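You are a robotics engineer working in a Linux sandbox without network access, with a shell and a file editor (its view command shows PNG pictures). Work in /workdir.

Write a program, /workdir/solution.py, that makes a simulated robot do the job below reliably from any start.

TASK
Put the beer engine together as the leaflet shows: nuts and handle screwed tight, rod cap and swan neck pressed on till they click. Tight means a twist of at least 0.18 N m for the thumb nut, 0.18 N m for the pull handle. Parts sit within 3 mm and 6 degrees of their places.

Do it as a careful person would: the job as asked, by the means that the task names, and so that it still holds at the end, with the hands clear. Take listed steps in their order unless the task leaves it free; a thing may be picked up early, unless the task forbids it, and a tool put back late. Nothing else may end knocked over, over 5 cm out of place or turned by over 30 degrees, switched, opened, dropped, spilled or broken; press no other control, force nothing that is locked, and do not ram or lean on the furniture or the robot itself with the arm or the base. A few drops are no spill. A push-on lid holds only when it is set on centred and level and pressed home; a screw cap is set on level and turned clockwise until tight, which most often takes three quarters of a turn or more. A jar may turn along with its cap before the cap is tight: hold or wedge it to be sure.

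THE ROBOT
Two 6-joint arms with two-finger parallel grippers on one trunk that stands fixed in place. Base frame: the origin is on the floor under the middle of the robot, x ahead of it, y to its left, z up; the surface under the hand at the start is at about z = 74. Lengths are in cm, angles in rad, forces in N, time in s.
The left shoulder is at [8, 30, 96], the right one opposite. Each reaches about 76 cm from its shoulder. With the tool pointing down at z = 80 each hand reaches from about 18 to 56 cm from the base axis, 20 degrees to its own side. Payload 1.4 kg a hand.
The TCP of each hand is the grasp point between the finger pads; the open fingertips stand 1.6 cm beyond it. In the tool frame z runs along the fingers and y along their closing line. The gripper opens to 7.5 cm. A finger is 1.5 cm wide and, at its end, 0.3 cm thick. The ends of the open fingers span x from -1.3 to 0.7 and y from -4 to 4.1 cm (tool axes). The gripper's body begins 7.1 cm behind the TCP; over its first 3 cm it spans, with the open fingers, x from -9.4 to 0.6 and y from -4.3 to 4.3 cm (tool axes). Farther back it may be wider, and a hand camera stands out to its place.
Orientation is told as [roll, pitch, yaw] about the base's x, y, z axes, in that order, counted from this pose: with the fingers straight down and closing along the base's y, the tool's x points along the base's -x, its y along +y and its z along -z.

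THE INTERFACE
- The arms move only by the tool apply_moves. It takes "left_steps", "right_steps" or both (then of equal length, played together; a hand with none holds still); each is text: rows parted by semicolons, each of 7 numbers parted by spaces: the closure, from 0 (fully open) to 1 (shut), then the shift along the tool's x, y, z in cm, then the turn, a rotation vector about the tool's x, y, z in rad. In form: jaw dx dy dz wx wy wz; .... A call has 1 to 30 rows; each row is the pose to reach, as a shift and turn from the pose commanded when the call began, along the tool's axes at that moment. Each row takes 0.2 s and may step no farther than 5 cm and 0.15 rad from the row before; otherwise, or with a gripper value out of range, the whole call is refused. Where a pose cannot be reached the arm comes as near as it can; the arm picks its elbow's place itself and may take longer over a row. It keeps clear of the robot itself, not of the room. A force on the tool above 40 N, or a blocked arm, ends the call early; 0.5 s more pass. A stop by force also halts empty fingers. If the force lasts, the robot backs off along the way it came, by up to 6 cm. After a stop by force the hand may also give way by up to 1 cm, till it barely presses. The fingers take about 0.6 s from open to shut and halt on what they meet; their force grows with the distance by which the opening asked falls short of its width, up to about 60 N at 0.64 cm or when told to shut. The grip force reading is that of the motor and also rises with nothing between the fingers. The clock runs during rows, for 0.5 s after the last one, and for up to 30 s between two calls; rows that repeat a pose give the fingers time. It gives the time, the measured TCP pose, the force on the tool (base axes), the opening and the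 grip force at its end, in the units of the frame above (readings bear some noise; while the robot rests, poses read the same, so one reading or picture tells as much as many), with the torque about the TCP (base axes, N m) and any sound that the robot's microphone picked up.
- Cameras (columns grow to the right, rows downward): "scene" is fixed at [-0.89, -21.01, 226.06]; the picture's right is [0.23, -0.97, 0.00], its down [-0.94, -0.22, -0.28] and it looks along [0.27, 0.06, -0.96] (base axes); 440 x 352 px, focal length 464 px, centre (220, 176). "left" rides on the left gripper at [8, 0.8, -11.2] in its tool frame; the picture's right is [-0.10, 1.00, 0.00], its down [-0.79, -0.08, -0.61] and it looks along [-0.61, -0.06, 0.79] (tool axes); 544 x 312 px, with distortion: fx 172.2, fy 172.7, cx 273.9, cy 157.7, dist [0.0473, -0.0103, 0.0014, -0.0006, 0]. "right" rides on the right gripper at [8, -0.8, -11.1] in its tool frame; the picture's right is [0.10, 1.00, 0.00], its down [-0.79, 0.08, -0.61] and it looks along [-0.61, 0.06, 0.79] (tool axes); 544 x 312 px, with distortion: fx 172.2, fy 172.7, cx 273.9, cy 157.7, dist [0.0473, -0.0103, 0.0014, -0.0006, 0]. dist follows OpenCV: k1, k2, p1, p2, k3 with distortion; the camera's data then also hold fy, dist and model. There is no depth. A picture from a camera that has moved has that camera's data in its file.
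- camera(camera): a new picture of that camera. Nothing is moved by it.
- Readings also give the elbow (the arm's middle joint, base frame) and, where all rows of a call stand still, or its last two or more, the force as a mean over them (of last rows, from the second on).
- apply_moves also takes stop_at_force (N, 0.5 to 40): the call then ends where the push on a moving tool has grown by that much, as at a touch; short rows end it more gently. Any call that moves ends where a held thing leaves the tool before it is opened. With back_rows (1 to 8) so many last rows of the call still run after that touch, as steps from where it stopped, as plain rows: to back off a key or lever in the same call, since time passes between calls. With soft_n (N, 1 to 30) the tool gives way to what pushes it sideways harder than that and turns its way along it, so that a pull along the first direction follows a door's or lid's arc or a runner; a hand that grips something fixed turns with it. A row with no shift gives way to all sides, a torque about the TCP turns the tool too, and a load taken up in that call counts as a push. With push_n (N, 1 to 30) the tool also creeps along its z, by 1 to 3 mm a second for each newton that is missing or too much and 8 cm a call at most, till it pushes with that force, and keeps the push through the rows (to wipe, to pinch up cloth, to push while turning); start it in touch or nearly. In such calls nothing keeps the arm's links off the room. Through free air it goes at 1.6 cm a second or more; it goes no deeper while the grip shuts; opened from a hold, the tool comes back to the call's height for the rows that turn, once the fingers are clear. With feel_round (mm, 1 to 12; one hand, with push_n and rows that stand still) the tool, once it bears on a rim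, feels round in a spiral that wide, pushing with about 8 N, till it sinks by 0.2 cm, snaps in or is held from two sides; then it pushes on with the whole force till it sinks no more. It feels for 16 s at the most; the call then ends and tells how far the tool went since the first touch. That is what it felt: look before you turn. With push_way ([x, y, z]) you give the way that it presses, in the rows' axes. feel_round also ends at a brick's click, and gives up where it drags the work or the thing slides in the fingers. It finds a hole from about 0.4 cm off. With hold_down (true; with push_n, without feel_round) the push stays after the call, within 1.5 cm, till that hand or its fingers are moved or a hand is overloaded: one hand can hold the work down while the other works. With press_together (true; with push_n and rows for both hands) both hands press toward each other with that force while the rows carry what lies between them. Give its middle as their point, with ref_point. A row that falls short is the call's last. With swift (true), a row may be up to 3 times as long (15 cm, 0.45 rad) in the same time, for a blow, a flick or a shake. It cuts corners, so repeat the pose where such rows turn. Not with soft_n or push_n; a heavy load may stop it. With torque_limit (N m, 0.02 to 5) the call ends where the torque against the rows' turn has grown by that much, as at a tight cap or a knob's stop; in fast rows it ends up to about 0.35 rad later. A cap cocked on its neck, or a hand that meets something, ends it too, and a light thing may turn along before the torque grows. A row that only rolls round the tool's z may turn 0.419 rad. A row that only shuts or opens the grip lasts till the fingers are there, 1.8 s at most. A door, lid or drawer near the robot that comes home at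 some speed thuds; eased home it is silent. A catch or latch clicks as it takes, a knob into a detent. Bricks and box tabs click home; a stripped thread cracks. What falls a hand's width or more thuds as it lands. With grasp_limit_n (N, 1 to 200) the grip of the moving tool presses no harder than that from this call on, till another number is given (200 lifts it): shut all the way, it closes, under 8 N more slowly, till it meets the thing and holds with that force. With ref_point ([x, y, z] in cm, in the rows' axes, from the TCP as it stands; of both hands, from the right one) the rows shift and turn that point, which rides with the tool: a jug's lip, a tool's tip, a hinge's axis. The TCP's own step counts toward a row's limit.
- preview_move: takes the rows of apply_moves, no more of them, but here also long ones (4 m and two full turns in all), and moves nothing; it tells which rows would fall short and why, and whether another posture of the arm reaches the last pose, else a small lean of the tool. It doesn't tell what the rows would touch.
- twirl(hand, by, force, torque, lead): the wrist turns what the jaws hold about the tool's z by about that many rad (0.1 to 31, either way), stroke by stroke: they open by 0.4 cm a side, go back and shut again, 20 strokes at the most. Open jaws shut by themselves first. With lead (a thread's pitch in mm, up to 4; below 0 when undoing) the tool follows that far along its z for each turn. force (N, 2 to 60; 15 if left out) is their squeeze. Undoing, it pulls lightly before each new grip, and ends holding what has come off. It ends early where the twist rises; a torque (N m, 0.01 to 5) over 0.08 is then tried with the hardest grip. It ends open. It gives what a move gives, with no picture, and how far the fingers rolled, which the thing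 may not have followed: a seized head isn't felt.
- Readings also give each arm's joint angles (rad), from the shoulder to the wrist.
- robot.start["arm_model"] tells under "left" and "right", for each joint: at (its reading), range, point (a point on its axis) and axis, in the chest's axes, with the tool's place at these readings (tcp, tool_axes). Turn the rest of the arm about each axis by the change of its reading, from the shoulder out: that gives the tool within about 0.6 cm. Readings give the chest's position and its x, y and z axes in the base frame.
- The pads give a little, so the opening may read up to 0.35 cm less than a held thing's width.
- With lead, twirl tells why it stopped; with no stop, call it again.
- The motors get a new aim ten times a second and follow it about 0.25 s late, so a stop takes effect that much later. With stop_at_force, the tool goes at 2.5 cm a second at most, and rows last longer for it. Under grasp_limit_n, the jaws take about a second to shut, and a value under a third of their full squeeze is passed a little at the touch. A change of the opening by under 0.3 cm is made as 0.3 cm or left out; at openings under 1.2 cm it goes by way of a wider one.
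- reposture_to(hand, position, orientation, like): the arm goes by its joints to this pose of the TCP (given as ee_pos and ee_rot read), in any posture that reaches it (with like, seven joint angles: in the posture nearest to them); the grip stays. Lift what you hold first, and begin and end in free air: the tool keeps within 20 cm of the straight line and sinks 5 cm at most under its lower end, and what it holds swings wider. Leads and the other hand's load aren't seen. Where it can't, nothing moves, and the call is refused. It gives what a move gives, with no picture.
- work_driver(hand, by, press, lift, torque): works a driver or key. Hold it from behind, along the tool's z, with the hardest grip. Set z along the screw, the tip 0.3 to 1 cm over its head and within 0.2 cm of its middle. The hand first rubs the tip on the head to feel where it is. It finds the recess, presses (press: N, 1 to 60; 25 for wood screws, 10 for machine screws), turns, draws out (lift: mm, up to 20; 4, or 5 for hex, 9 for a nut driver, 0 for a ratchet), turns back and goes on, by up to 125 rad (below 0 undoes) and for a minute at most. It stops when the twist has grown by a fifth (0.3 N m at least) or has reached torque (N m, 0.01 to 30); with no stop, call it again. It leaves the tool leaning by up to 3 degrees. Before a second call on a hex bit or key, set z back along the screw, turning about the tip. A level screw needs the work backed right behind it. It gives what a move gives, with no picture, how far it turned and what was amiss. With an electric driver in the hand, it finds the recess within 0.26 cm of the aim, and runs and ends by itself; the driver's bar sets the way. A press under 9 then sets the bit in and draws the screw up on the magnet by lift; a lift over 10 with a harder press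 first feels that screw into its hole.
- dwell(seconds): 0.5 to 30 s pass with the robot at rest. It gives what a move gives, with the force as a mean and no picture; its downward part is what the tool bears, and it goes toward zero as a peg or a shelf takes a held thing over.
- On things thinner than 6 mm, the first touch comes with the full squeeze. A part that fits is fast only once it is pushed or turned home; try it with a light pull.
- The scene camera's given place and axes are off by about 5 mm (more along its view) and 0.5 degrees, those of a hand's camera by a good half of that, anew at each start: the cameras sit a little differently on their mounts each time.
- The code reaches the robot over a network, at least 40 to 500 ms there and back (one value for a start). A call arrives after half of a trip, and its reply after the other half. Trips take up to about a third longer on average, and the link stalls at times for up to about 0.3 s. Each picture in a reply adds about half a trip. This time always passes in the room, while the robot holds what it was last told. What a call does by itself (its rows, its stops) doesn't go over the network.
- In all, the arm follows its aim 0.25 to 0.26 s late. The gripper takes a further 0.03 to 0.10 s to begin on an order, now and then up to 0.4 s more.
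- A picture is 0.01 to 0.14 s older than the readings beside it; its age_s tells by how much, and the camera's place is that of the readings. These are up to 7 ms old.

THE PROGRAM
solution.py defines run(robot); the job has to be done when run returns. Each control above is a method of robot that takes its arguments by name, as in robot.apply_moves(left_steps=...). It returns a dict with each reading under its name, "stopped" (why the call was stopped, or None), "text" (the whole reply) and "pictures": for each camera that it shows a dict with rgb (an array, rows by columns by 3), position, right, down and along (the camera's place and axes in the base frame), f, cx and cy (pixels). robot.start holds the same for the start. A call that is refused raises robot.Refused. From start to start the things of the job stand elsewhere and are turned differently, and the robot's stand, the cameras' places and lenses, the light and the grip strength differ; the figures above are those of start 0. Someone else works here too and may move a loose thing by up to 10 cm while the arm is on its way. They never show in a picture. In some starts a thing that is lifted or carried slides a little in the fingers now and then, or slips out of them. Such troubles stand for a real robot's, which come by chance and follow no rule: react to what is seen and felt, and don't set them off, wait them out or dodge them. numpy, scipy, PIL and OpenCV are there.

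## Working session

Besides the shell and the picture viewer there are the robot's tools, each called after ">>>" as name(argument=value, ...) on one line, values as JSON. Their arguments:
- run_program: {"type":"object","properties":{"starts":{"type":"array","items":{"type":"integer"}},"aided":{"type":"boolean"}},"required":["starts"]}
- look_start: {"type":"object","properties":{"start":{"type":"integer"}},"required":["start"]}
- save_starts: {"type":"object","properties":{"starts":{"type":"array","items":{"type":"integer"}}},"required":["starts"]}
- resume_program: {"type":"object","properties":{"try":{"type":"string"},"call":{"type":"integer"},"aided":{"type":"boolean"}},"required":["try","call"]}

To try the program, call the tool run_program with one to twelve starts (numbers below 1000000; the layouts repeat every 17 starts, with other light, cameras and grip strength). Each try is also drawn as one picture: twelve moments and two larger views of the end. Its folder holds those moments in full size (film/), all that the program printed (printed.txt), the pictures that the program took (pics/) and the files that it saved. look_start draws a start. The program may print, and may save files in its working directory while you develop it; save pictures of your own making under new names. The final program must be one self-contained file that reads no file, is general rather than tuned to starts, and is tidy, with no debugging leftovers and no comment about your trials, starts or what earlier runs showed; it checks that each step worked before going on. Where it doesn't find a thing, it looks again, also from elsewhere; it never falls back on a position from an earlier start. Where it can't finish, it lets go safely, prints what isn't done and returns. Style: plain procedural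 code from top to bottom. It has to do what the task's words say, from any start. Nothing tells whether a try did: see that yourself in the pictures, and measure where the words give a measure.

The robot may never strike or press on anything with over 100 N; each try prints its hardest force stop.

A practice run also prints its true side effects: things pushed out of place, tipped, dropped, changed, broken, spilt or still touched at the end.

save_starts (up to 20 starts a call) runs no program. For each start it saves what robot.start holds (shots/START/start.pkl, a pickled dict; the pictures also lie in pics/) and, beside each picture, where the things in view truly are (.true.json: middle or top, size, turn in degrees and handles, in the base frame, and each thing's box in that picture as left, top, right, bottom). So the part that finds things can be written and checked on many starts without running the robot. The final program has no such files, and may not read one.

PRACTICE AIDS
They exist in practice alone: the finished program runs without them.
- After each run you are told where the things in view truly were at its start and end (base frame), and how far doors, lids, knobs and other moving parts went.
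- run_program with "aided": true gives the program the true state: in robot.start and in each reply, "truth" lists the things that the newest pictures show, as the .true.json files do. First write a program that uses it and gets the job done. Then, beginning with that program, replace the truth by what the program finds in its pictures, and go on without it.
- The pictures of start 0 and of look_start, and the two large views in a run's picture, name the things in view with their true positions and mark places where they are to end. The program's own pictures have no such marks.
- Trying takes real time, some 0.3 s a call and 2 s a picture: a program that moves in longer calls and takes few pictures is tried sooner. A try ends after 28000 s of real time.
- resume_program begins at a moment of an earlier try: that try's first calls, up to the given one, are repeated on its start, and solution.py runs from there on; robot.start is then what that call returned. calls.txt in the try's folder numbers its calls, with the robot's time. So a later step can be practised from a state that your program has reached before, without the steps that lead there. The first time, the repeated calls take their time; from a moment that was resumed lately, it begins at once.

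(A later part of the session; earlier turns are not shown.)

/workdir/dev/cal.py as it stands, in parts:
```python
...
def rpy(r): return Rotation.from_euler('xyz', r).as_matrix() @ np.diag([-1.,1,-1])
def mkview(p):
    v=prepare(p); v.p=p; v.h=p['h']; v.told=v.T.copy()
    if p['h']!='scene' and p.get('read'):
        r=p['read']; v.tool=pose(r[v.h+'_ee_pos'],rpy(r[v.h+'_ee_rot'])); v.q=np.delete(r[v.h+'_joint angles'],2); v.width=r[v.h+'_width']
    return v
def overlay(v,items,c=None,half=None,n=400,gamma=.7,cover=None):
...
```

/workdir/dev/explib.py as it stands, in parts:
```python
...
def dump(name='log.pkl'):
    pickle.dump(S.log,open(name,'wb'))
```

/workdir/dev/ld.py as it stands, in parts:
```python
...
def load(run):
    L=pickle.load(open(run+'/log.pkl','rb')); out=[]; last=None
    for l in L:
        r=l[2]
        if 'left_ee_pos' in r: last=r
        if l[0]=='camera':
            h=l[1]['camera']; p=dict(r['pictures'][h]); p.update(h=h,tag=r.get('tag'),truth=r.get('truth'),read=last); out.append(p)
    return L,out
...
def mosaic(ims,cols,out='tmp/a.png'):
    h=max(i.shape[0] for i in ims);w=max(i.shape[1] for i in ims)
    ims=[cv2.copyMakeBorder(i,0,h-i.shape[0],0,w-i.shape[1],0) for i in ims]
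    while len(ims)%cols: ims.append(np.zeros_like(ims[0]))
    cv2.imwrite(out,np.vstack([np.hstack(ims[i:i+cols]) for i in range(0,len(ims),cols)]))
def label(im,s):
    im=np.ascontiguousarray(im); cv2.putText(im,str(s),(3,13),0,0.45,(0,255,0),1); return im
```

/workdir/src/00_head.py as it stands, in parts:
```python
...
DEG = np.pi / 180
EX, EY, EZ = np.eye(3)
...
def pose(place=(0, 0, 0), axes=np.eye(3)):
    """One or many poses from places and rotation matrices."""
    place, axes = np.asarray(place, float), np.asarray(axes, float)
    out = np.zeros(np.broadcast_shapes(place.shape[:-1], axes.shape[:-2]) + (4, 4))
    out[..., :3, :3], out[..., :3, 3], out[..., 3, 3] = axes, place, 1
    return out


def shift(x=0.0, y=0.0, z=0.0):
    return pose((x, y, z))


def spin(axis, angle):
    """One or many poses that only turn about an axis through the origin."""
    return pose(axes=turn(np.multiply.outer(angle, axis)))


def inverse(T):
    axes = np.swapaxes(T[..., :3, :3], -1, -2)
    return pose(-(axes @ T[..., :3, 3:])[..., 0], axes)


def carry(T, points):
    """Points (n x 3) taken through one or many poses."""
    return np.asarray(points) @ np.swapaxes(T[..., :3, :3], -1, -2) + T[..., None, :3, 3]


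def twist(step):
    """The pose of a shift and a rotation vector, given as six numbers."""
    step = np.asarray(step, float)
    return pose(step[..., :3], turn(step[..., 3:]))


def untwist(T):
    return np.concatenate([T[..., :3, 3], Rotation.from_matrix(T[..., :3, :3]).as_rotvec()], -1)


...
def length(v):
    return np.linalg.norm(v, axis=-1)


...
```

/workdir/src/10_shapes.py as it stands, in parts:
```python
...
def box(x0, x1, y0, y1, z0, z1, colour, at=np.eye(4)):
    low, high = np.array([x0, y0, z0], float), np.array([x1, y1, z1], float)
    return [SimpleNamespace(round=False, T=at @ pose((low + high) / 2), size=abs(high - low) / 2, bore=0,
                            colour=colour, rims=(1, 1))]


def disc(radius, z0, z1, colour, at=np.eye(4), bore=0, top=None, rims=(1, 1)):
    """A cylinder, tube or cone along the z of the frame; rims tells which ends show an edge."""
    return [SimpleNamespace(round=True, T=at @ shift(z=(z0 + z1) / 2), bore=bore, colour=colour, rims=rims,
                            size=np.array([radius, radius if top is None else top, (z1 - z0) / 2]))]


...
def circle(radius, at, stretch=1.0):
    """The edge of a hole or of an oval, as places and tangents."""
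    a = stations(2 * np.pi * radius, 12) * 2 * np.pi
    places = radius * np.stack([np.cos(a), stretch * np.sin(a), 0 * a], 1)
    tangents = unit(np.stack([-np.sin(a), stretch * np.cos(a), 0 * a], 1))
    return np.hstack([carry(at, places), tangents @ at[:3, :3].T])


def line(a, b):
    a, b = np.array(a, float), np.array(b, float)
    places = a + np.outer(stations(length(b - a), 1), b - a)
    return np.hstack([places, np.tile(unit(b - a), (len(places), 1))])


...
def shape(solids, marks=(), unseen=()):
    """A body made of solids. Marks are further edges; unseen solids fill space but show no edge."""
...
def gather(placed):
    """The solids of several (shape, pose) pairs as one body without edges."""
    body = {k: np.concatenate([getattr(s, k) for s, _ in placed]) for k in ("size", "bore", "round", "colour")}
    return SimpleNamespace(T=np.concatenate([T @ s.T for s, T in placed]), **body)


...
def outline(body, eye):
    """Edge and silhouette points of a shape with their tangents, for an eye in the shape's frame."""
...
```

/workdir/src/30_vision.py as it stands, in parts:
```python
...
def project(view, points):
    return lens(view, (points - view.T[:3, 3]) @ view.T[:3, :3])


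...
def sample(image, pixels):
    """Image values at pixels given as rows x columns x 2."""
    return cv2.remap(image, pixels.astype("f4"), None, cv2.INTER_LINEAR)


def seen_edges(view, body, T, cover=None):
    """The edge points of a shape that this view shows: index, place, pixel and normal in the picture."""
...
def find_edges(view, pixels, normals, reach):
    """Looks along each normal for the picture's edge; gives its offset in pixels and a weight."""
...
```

View /workdir/tmp/a.png

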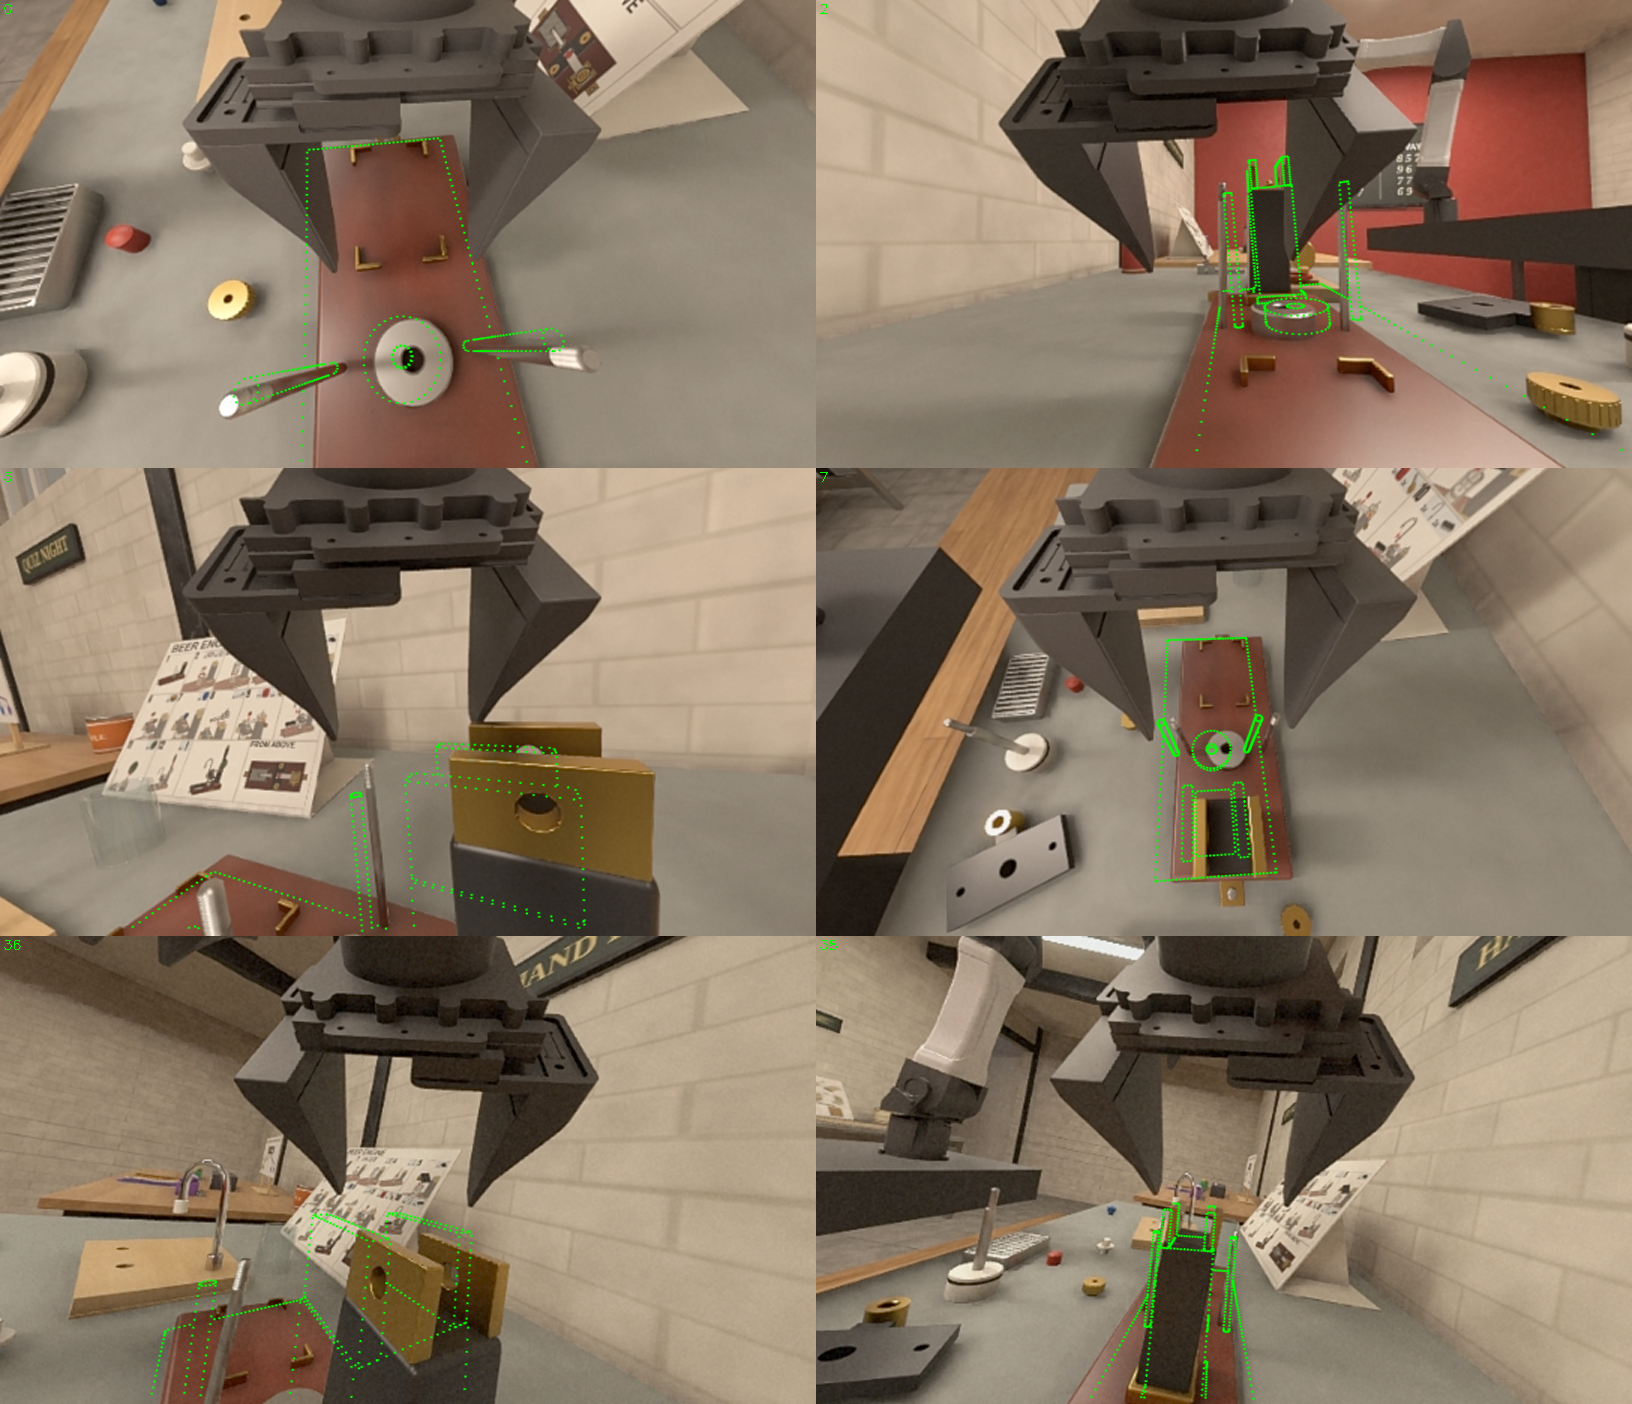

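```bash
cd /workdir; cat >> dev/cal.py <<'E'
def plane_view(v,T,a,b,ra,rb,off=(0,0,0),s=30,gamma=.5):
    "picture rectified onto the plane spanned by axes a,b of frame T, with a cm grid"
    A=np.arange(*ra,1/s);Bb=np.arange(rb[1],rb[0],-1/s)
    P=np.array(off,float)+A[None,:,None]*np.array(a)+Bb[:,None,None]*np.array(b)
    uv=project(v,P@T[:3,:3].T+T[:3,3])
    im=cv2.remap(v.p['rgb'][:,:,::-1],uv.astype('f4'),None,cv2.INTER_LANCZOS4); im=np.ascontiguousarray((255*(im/255.)**gamma).astype('u1'))
    st=1 if s>=40 else 2
    for x in range(int(np.ceil(ra[0])),int(ra[1])+1):
        if x%st: continue
        u=int(round((x-ra[0])*s)); cv2.putText(im,str(x),(u-4,im.shape[0]-3),0,.4,(0,255,255),1)
        for y in range(int(np.ceil(rb[0])),int(rb[1])+1):
            if y%st==0: cv2.drawMarker(im,(u,int(round((rb[1]-y)*s))),(0,255,0),0,4)
    for y in range(int(np.ceil(rb[0])),int(rb[1])+1):
        if y%st==0: cv2.putText(im,str(y),(1,int(round((rb[1]-y)*s))+4),0,.4,(0,255,255),1)
    return im
def toolof(v,h):
    r=v.p['read']; return pose(r[h+'_ee_pos'],rpy(r[h+'_ee_rot']))
E
cat > tmp/t.py <<'E'
exec(open('dev/cal.py').read())
L,P=load('runs/007_start2'); V=[mkview(p) for p in P[:16]]
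ims=[]
for i in (2,5,10,13):
    v=V[i];o='right' if v.h=='left' else 'left'; sg=1 if o=='right' else -1
    ims.append(plane_view(v,toolof(v,o),EX,-EZ,(-15,12),(-3,27),(0,sg*(0 if i in(2,10) else 3.75),0),s=16))
v=V[1]
ims2=[plane_view(v,v.tool,EX,-EZ,(-10,2),(-3,9),(0,s*3.75,0),s=40) for s in (1,-1)]
ims2+=[plane_view(v,v.tool,EY,-EZ,(-9,9),(-3,9),(.6,0,0),s=40)]
mosaic(ims,4); mosaic(ims2,3,'tmp/b.png')
for v in V[:1]+V[8:9]: print(inverse(v.tool)@v.T)
E
python3 tmp/t.py
```

```text
[[ -0.1   -0.79  -0.61   7.99]
 [  1.    -0.08  -0.06   0.76]
 [  0.    -0.61   0.79 -11.2 ]
 [  0.     0.     0.     1.  ]]
[[  0.1   -0.79  -0.61   7.97]
 [  1.     0.08   0.06  -0.85]
 [  0.    -0.61   0.79 -11.07]
 [  0.     0.     0.     1.  ]]
```

View /workdir/tmp/a.png

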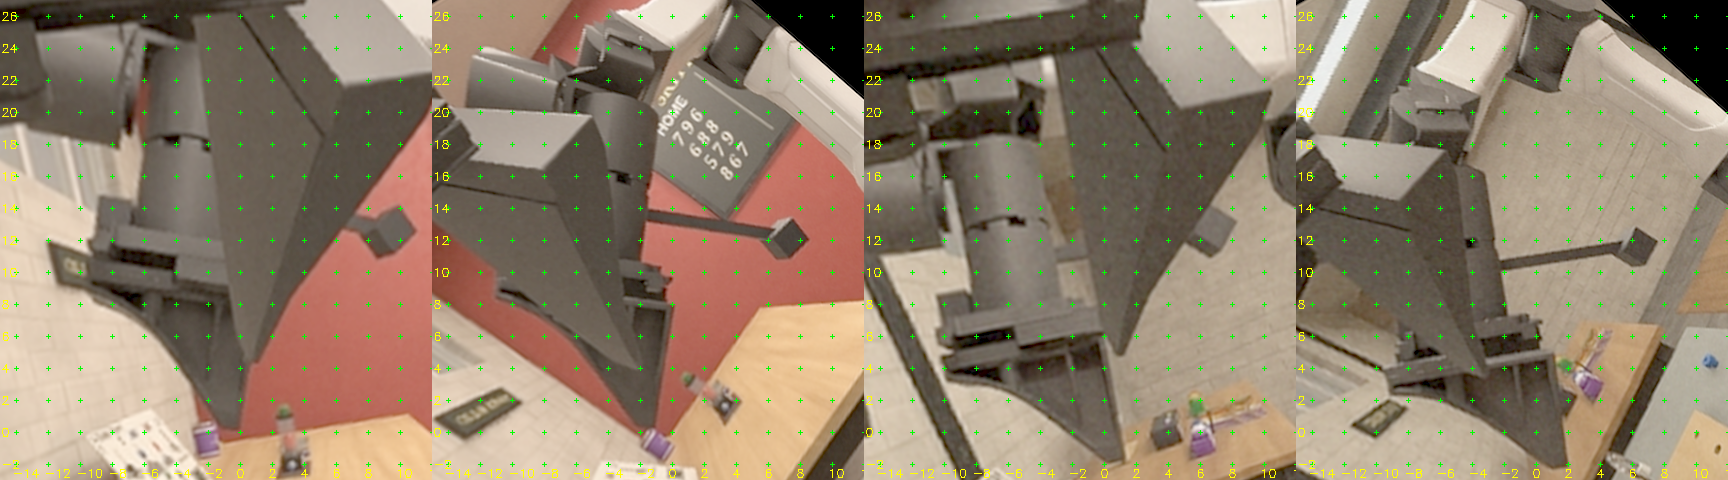

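View /workdir/tmp/b.png

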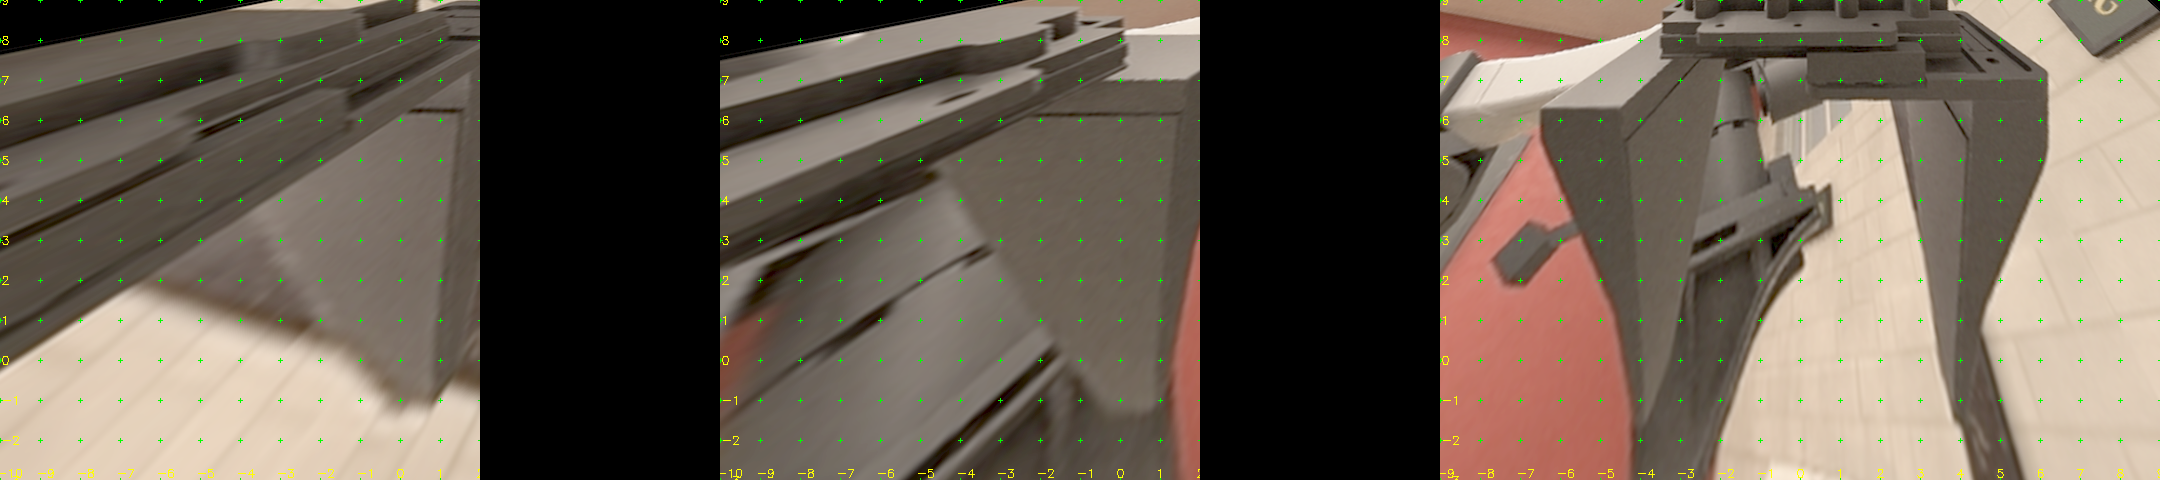

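```bash
cd /workdir; cat >> src/30_vision.py <<'E'


def pixel_slopes(view, points, pixels, frame):
    """How the pixels move with a shift and turn of the points in the frame's axes (n x 2 x 6)."""
    axes = frame[:3, :3].T
    moves = np.concatenate([np.broadcast_to(axes[:, None], (3,) + points.shape),
                            np.cross(axes[:, None], points - frame[:3, 3])])
    return np.moveaxis(project(view, points + 1e-4 * moves) - pixels, 0, -1) / 1e-4


def agreement(view, pixels, normals, blur=0.0):
    """How well the picture's edges run across the normals at these pixels, from -1 to 1 each."""
    field = cv2.GaussianBlur(view.slant, (0, 0), blur) if blur else view.slant
    doubled = np.stack([normals[..., 0] ** 2 - normals[..., 1] ** 2, 2 * normals[..., 0] * normals[..., 1]], -1)
    return np.sum(sample(field, pixels) * doubled, -1)


def refine(sights, body, T, frame, spread, start, reaches):
    """Moves a shape onto the edges of the pictures by robust least squares.

    Sights are (view, cover) pairs. The shape's pose is frame @ twist(spread @ x) @ inverse(frame) @ T,
    and x has a standard normal prior.
    """
    x, local = np.array(start, float), inverse(frame) @ T
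    slopes, weights, support = np.zeros((0, 6)), np.zeros(0), np.zeros(0)
    for reach in reaches:
        moved = frame @ twist(spread @ x)
        rows = []
        for view, cover in sights:
            _, points, pixels, normals = seen_edges(view, body, moved @ local, cover)
            if len(points):
                slope = pixel_slopes(view, points, pixels, pose(moved[:3, 3], frame[:3, :3]))
                rows.append(np.column_stack([np.einsum("ni,nij->nj", normals, slope),
                                             *find_edges(view, pixels, normals, reach)]))
        if not rows:
            break
        slopes, offsets, clear = np.split(np.vstack(rows), [6, 7], 1)
        A, offsets, clear, step = slopes @ spread, offsets[:, 0], clear[:, 0], 0 * x
        for scale in (0.7 * reach, 0.45 * reach, 0.3 * reach):
            weights = 0.6 * clear / (1 + ((offsets - A @ step) / scale) ** 2) ** 2 / max(1, reach / 2) ** 2
            step = np.linalg.solve(A.T @ (A * weights[:, None]) + np.eye(len(x)), A.T @ (weights * offsets) - x)
        support = clear * np.exp(-((offsets - A @ step) / 0.9) ** 2)
        x += step
    return SimpleNamespace(T=frame @ twist(spread @ x) @ local, x=x, count=len(support),
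                           score=support.sum() / (len(support) + 8), grip=slopes.T @ (slopes * weights[:, None]))


def fit(sights, body, T, frame, spread, tries=3):
    """Searches the prior's range for the pose that suits the pictures best and refines it."""
    spread = np.diag(spread)[:, np.array(spread) > 0] if np.ndim(spread) == 1 else spread
    n, seen = spread.shape[1], []
    for view, cover in sights:
        _, points, pixels, normals = seen_edges(view, body, T, cover)
        thin = slice(None, None, len(points) // 250 + 1)
        if len(points):
            seen.append((view, points[thin], normals[thin],
                         pixel_slopes(view, points[thin], pixels[thin], frame) @ spread))
    starts = [np.zeros(n)]
    sway = max([np.median(length(np.einsum("ni,nij->nj", normals, slope))) for _, _, normals, slope in seen] + [0])
    if sway > 0.8 and tries > 1:
        chance = np.random.default_rng(0)
        crowd = chance.normal(0, 1.2, (900, n))
        for blur, scatter in ((min(sway / 4, 3), 0.4), (min(sway / 8, 2), 0.2), (0.7, 0)):
            moves = frame @ twist(crowd @ spread.T) @ inverse(frame)
            merit = np.hstack([agreement(view, project(view, carry(moves, points)), normals, blur)
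                               for view, points, normals, _ in seen]).mean(1)
            best = crowd[np.argsort(-merit * np.exp(-0.01 * np.sum(crowd ** 2, 1)))[:60]]
            crowd = np.vstack([best, np.repeat(best, 12, 0) + chance.normal(0, scatter, (720, n))])
        for x in best:
            apart = [np.sqrt(np.mean((seen[0][3] @ (x - other)) ** 2)) for other in starts[1:]]
            if len(starts) < tries and min(apart + [9]) > 1.5:
                starts.append(x)
    found = [refine(sights, body, T, frame, spread, x, (4, 2.5, 1.6)) for x in starts]
    best = max(found, key=lambda f: f.score * np.exp(-0.01 * f.x @ f.x))
    return refine(sights, body, T, frame, spread, best.x, (1.6, 1.4))
E
cat >> dev/cal.py <<'E'
_st=stations
class Rec: mode=None; tape=[]; i=0
def stations(span,least):
    if Rec.mode=='play':
        n=Rec.tape[Rec.i]; Rec.i+=1; return (np.arange(n)+.5)/n
    r=_st(span,least)
    if Rec.mode=='rec': Rec.tape.append(len(r))
    return r
def calibrate(build,par,free,obs,reaches=(3,2,1.5,1.5),psig=1.):
    """build(par)->shape (or dict of shapes by obs key); obs: list of ns(view,T,frame,sig,cover,x,key); the shape pose gets a per-obs correction."""
    for reach in reaches:
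        Rec.mode='rec';Rec.tape=[]; B=build(par); Bs=[]
        for k in free:
            Rec.mode='play';Rec.i=0; Bs.append(build({**par,k:par[k]+.01}))
        Rec.mode=None
        get=lambda b,o: b[o.key] if isinstance(b,dict) else b
        rows=[]
        for o in obs:
            moved=o.frame@twist(o.sig*o.x); T=moved@inverse(o.frame)@o.T; v=o.view
            k,P,px,nm=seen_edges(v,get(B,o),T,o.cover)
            if len(k)<5: rows.append(None); continue
            off,cl=find_edges(v,px,nm,reach); eye=carry(inverse(T),[v.T[:3,3]])[0]
            Jp=np.stack([np.sum((project(v,carry(T,outline(get(b,o),eye)[0][k]))-px)*nm,1)/.01 for b in Bs],1)
            Jx=np.einsum('ni,nij->nj',nm,pixel_slopes(v,P,px,pose(moved[:3,3],o.frame[:3,:3])))*o.sig
            rows.append([Jp,Jx,off,cl,off.copy()])
        for sc in (.7,.45,.3):
            H=np.eye(len(free))/psig**2*30; g=np.zeros(len(free)); keep=[]
            for o,r in zip(obs,rows):
                if r is None: keep.append(None); continue
                Jp,Jx,off,cl,res=r; w=cl/(1+(res/(sc*reach))**2)**2
                A=np.linalg.inv(Jx.T@(Jx*w[:,None])+np.eye(6)); C=Jp.T@(Jx*w[:,None]); b=Jx.T@(w*off)-o.x
                H+=Jp.T@(Jp*w[:,None])-C@A@C.T; g+=Jp.T@(w*off)-C@A@b; keep.append((A,C,b))
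            dp=np.linalg.solve(H,g)
            for o,r,kk in zip(obs,rows,keep):
                if r is None: continue
                o.dx=kk[0]@(kk[2]-kk[1].T@dp); r[4]=r[2]-r[0]@dp-r[1]@o.dx
        for o,r in zip(obs,rows):
            if r is None: o.score=0; continue
            o.x=o.x+o.dx; o.score=np.mean(r[3]*np.exp(-(r[4]/.9)**2)); o.Tf=o.frame@twist(o.sig*o.x)@inverse(o.frame)@o.T
        par={**par,**{k:par[k]+d for k,d in zip(free,dp)}}
    sd=np.sqrt(np.diag(np.linalg.inv(H)))
    print(' '.join(f'{k}={par[k]:.2f}'+('?' if s>.03 else '') for k,s in zip(free,sd)),'| score',np.mean([o.score for o in obs]).round(2))
    return par
def finger_cover(width,T=np.eye(4),pad=0.):
    S=[]
    for s in (-1,1):
        for z0,z1,xm,t in((1.6,.6,-1,.45),(.6,-.6,-1.7,.6),(-.6,-2,-2.6,1),(-2,-3.5,-3.6,1.6),(-3.5,-5,-5,2.2),(-5,-7.1,-9.4,2.3)):
            S+=box(xm-pad,.65+pad,s*(width/2-pad),s*(width/2+t+pad),z0+pad,z1,0)
    S+=box(-9.4,.65+pad,-4.4,4.4,-7,-10,0)+disc(3,-20,-10,0,shift(x=-4.4))
    return gather([(shape(S),T)])
E
cat > tmp/fing.py <<'E'
exec(open('dev/cal.py').read())
V=[]
for s in range(17):
    d=pickle.load(open(f'shots/{s}/start.pkl','rb'))
    for h in('left','right'):
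        p=dict(d['pictures'][h]);p.update(h=h,read=d); V.append(mkview(p))
def build(p):
    M=[]
    for s in(-1,1):
        w=3.75; out=[(p['xt'],s*(w+p['t0']),p['zt']),(p['x1'],s*(w+p['t1']),-.8),(p['x2'],s*(w+p['t2']),-2.0),(p['x3'],s*(w+p['t3']),-5.)]
        M+=[line(a,b) for a,b in zip(out,out[1:])]
        M+=[line((p['xt'],s*w,p['zt']),(p['xi'],s*(w+p['yi']),-5))]
        bk=[(p['b0'],s*w,p['zt']),(p['b1'],s*w,-1),(p['b2'],s*w,-4)]
        M+=[line(a,b) for a,b in zip(bk,bk[1:])]
        M+=[line((p['b0'],s*w,p['zt']),(p['xt'],s*w,p['zt']))]
        M+=[line((-1.2,s*w,p['zs']),(.4,s*w,p['zs']))]
    return shape([],M,box(0,.1,0,.1,50,51,0))
par=dict(xt=.5,t0=.25,zt=1.55,x1=.65,t1=.6,x2=.65,t2=1.0,x3=.65,t3=2.15,xi=.65,yi=0,b0=-.6,b1=-2.1,b2=-4.2,zs=-6.0)
sig=np.array([.3,.3,.3,.005,.005,.005]); obs=[]
for v in V:
    f=fit([(v,None)],build(par),v.tool,v.T,sig); obs.append(SimpleNamespace(view=v,T=v.tool,frame=v.T,sig=sig,cover=None,x=f.x))
par=calibrate(build,par,[k for k in par if k not in('x1','x2','x3')],obs,(3,2,2,1.5,1.5,1.5,1.5))
X=np.array([untwist(inverse(o.view.tool)@o.Tf) for o in obs]); print(X.mean(0),X.std(0),np.degrees(X[:,3:].std(0))); print(np.array([o.score for o in obs]))
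B=build(par)
mosaic([label(overlay(o.view,[(B,o.Tf)],n=3,gamma=.45)[130:600,330:1250],i) for i,o in list(enumerate(obs))[:4]],2)
E
python3 tmp/fing.py
```

```text
xt=0.47? t0=0.36 zt=1.50? t1=0.61 t2=1.01? t3=2.29? xi=0.74? yi=0.22? b0=-0.59? b1=-2.47? b2=-4.37? zs=-5.89? | score 0.65
[ 0.02 -0.   -0.02 -0.   -0.    0.  ] [0.23 0.17 0.32 0.   0.   0.  ] [0.11 0.06 0.08]
[0.69 0.61 0.7  0.77 0.68 0.68 0.61 0.58 0.64 0.64 0.66 0.64 0.65 0.74 0.72 0.54 0.62 0.55 0.67 0.66 0.59 0.52 0.58 0.65 0.75 0.56 0.66 0.68 0.7  0.54 0.67 0.67 0.62
 0.67]
```

View /workdir/tmp/a.png

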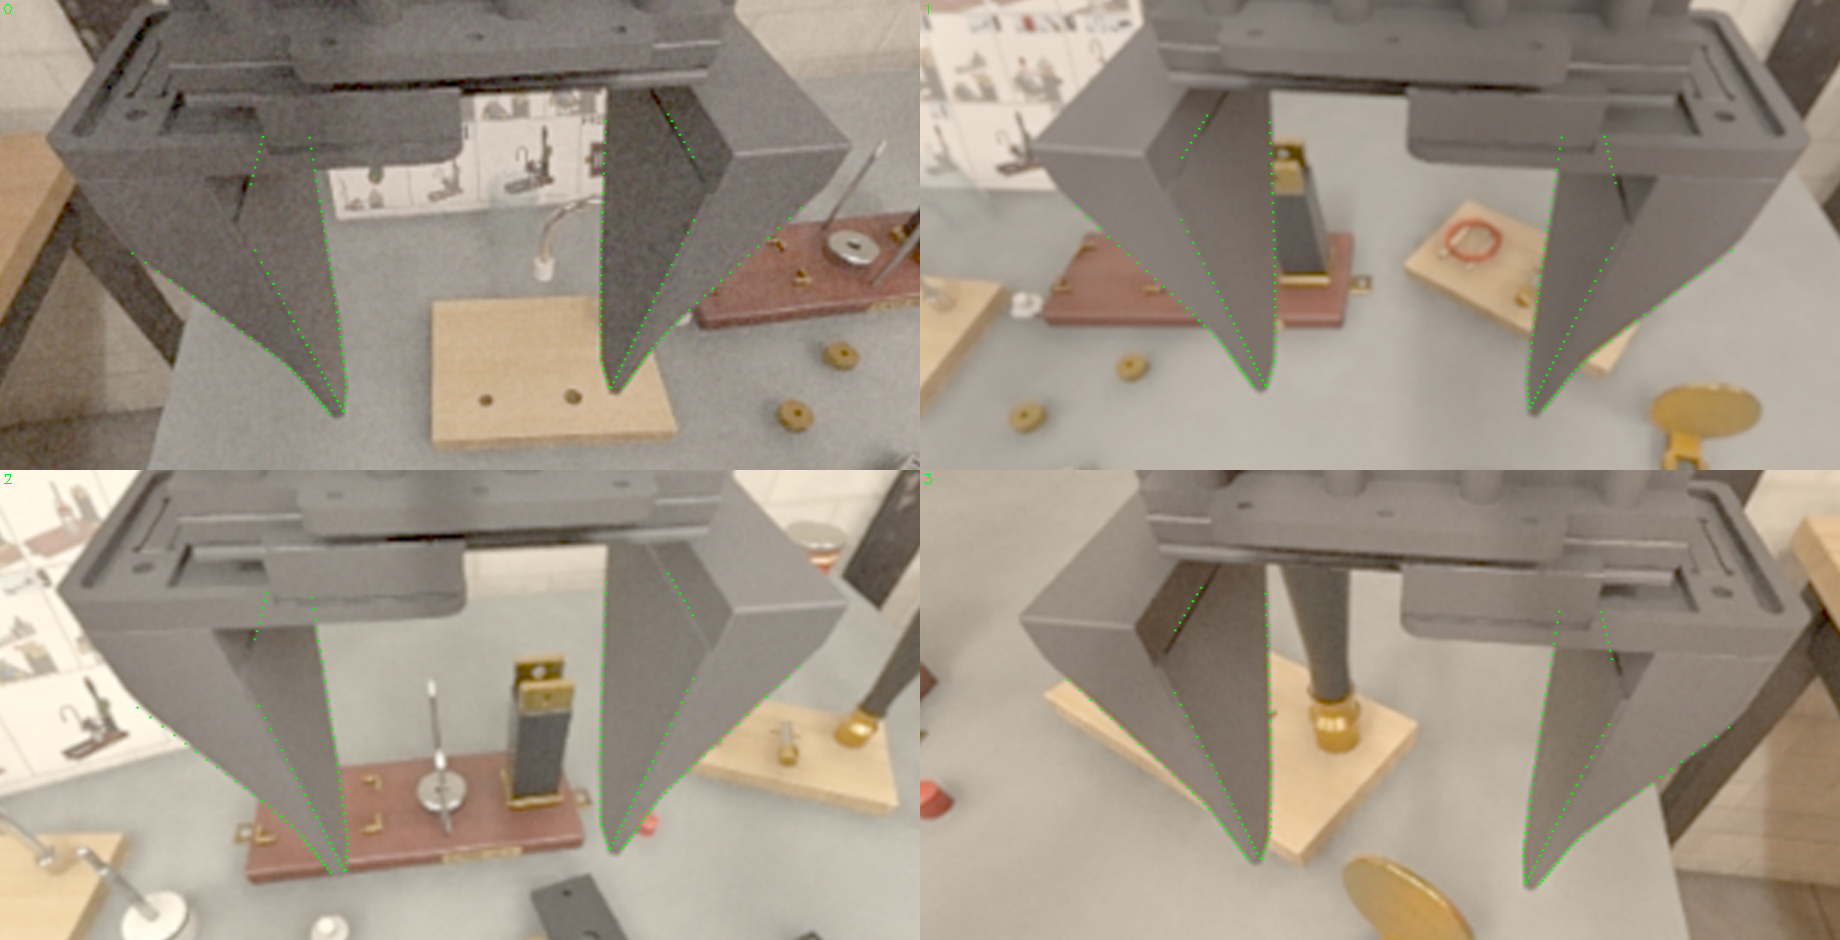

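```bash
cd /workdir; cat > tmp/base.py <<'E'
exec(open('dev/cal.py').read())
import time
V=[]
for r in ('005','006','007'):
    L,P=load(f'runs/{r}_start2'); V+=[mkview(p) for p in P if p['h']!='scene']
def build(p):
    S=box(p['x0'],p['x1'],-p['w'],p['w'],0,p['h'],0)+disc(p['br'],p['h'],p['bh'],0,bore=p['bb'])
    c=p['pc']
    S+=box(c-p['px'],c+p['px'],-p['py'],p['py'],p['fh'],p['ph'],0)+box(c-p['fx'],c+p['fx'],-p['fy'],p['fy'],p['h'],p['fh'],0)
    M=[]
    for s in(-1,1):
        S+=disc(p['sr'],p['h'],p['sh'],0,shift(y=p['sy']*s))+box(c-p['cx'],c+p['cx'],s*p['c0'],s*p['c1'],p['ph'],p['ch'],0)
        M+=[circle(p['hr'],shift(c,s*y,p['hz'])@spin(EX,90*DEG)) for y in (p['c0'],p['c1'])]
        for e in(-1,1):
            x=p['tc']+e*p['tx']; y=s*p['ty']
            S+=box(x,x+e*p['tt'],y+s*p['tt'],y-s*p['tl'],p['h'],p['th'],0)+box(x,x-e*p['tl'],y,y+s*p['tt'],p['h'],p['th'],0)
    S+=box(p['x0']-p['al'],p['x0'],-p['aw'],p['aw'],0,p['ah'],0)+box(p['x1'],p['x1']+p['al'],-p['aw'],p['aw'],0,p['ah'],0)
    M+=[line((p['n0'],-p['w']-.05,z),(p['n1'],-p['w']-.05,z)) for z in (p['nz0'],p['nz1'])]+[line((x,-p['w']-.05,p['nz0']),(x,-p['w']-.05,p['nz1'])) for x in (p['n0'],p['n1'])]
    return shape(S,M)
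par=dict(x0=-17.5,x1=12.5,w=6,h=2,br=2.25,bh=3.2,bb=.65,pc=8,px=2,py=2,fh=2.6,ph=14,fx=2.3,fy=2.3,sr=.35,sh=12.8,sy=4.2,cx=2,c0=1.3,c1=1.9,ch=16.6,hr=.5,hz=15.2,
 tc=-11.2,tx=5.1,ty=2.9,tt=.3,tl=1.2,th=2.6,al=2.2,aw=1.2,ah=.25,n0=.5,n1=6.5,nz0=.35,nz1=1.65)
T=pose((51.8,17.1,74))@spin(EZ,-90*DEG)
sig=np.array([.7,.7,.7,.025,.025,.025])
for it in range(3):
    B=build(par); obs=[]; t=time.time()
    for v in V:
        cover=finger_cover(v.width,v.tool,.4)
        if len(seen_edges(v,B,T,cover)[0])<250: continue
        f=fit([(v,cover)],B,T,v.tool,sig,tries=4)
        obs.append(SimpleNamespace(view=v,T=T,frame=v.tool,sig=sig,cover=cover,x=f.x,score=f.score))
    sc=np.array([o.score for o in obs]); print(len(obs),time.time()-t,np.sort(sc)[::8])
    good=[o for o in obs if o.score>np.percentile(sc,25)]
    par=calibrate(build,par,[k for k in par if k not in('x0','h')] if it==0 else [k for k in par if k!='h'],good,(5,4,3,2,2,1.5) if it<2 else (2,2,1.5,1.5),psig=3)
pickle.dump((par,[(o.view.h,o.view.q,o.view.tool,o.view.T,o.Tf,o.score,V.index(o.view)) for o in good]),open('tmp/basefit.pkl','wb'))
B=build(par)
mosaic([label(overlay(o.view,[(B,o.Tf)],n=1.5,cover=o.cover),f'{o.score:.2f}') for o in good[3:40:6][:6]],2)
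E
python3 tmp/base.py
```

```text
66 8.221982955932617 [0.26 0.32 0.35 0.37 0.39 0.4  0.42 0.44 0.51]
x1=12.49 w=5.94 br=2.23 bh=3.45 bb=0.63 pc=8.55 px=2.14 py=1.88 fh=2.86 ph=13.37 fx=2.51 fy=2.22 sr=0.29 sh=12.61 sy=4.34 cx=1.98 c0=1.29 c1=1.93 ch=15.87 hr=0.49 hz=14.77? tc=-11.23 tx=5.34 ty=3.10 tt=0.00 tl=1.65 th=2.61 al=2.30 aw=1.12 ah=0.20 n0=0.40? n1=6.49? nz0=0.25 nz1=1.55 | score 0.51
68 8.203802824020386 [0.28 0.41 0.44 0.47 0.5  0.51 0.53 0.55 0.58]
x0=-17.29? x1=12.36? w=5.87 br=2.22 bh=3.46 bb=0.56 pc=8.47 px=2.14 py=1.83 fh=2.86 ph=13.21 fx=2.49 fy=2.23 sr=0.28 sh=12.45? sy=4.29 cx=1.96 c0=1.26 c1=1.93 ch=15.67? hr=0.49 hz=14.55? tc=-11.14 tx=5.29 ty=3.07 tt=0.00 tl=1.65 th=2.60 al=2.27 aw=1.08 ah=0.19 n0=0.35? n1=6.49? nz0=0.26 nz1=1.53 | score 0.54
68 9.038686990737915 [0.29 0.41 0.44 0.48 0.49 0.51 0.53 0.56 0.61]
x0=-17.26? x1=12.36? w=5.87 br=2.21 bh=3.45 bb=0.55 pc=8.47 px=2.14 py=1.83 fh=2.85 ph=13.20 fx=2.50 fy=2.23 sr=0.28 sh=12.42? sy=4.29 cx=1.95 c0=1.26 c1=1.93 ch=15.64? hr=0.49 hz=14.53? tc=-11.12 tx=5.28 ty=3.07 tt=0.00 tl=1.64 th=2.60 al=2.27 aw=1.09 ah=0.19 n0=0.39 n1=6.43? nz0=0.25 nz1=1.52 | score 0.54Traceback (most recent call last):
  File "/workdir/tmp/base.py", line 34, in <module>
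    pickle.dump((par,[(o.view.h,o.view.q,o.view.tool,o.view.T,o.Tf,o.score,V.index(o.view)) for o in good]),open('tmp/basefit.pkl','wb'))
                                                                           ~~~~~~~^^^^^^^^
ValueError: The truth value of an array with more than one element is ambiguous. Use a.any() or a.all()
```

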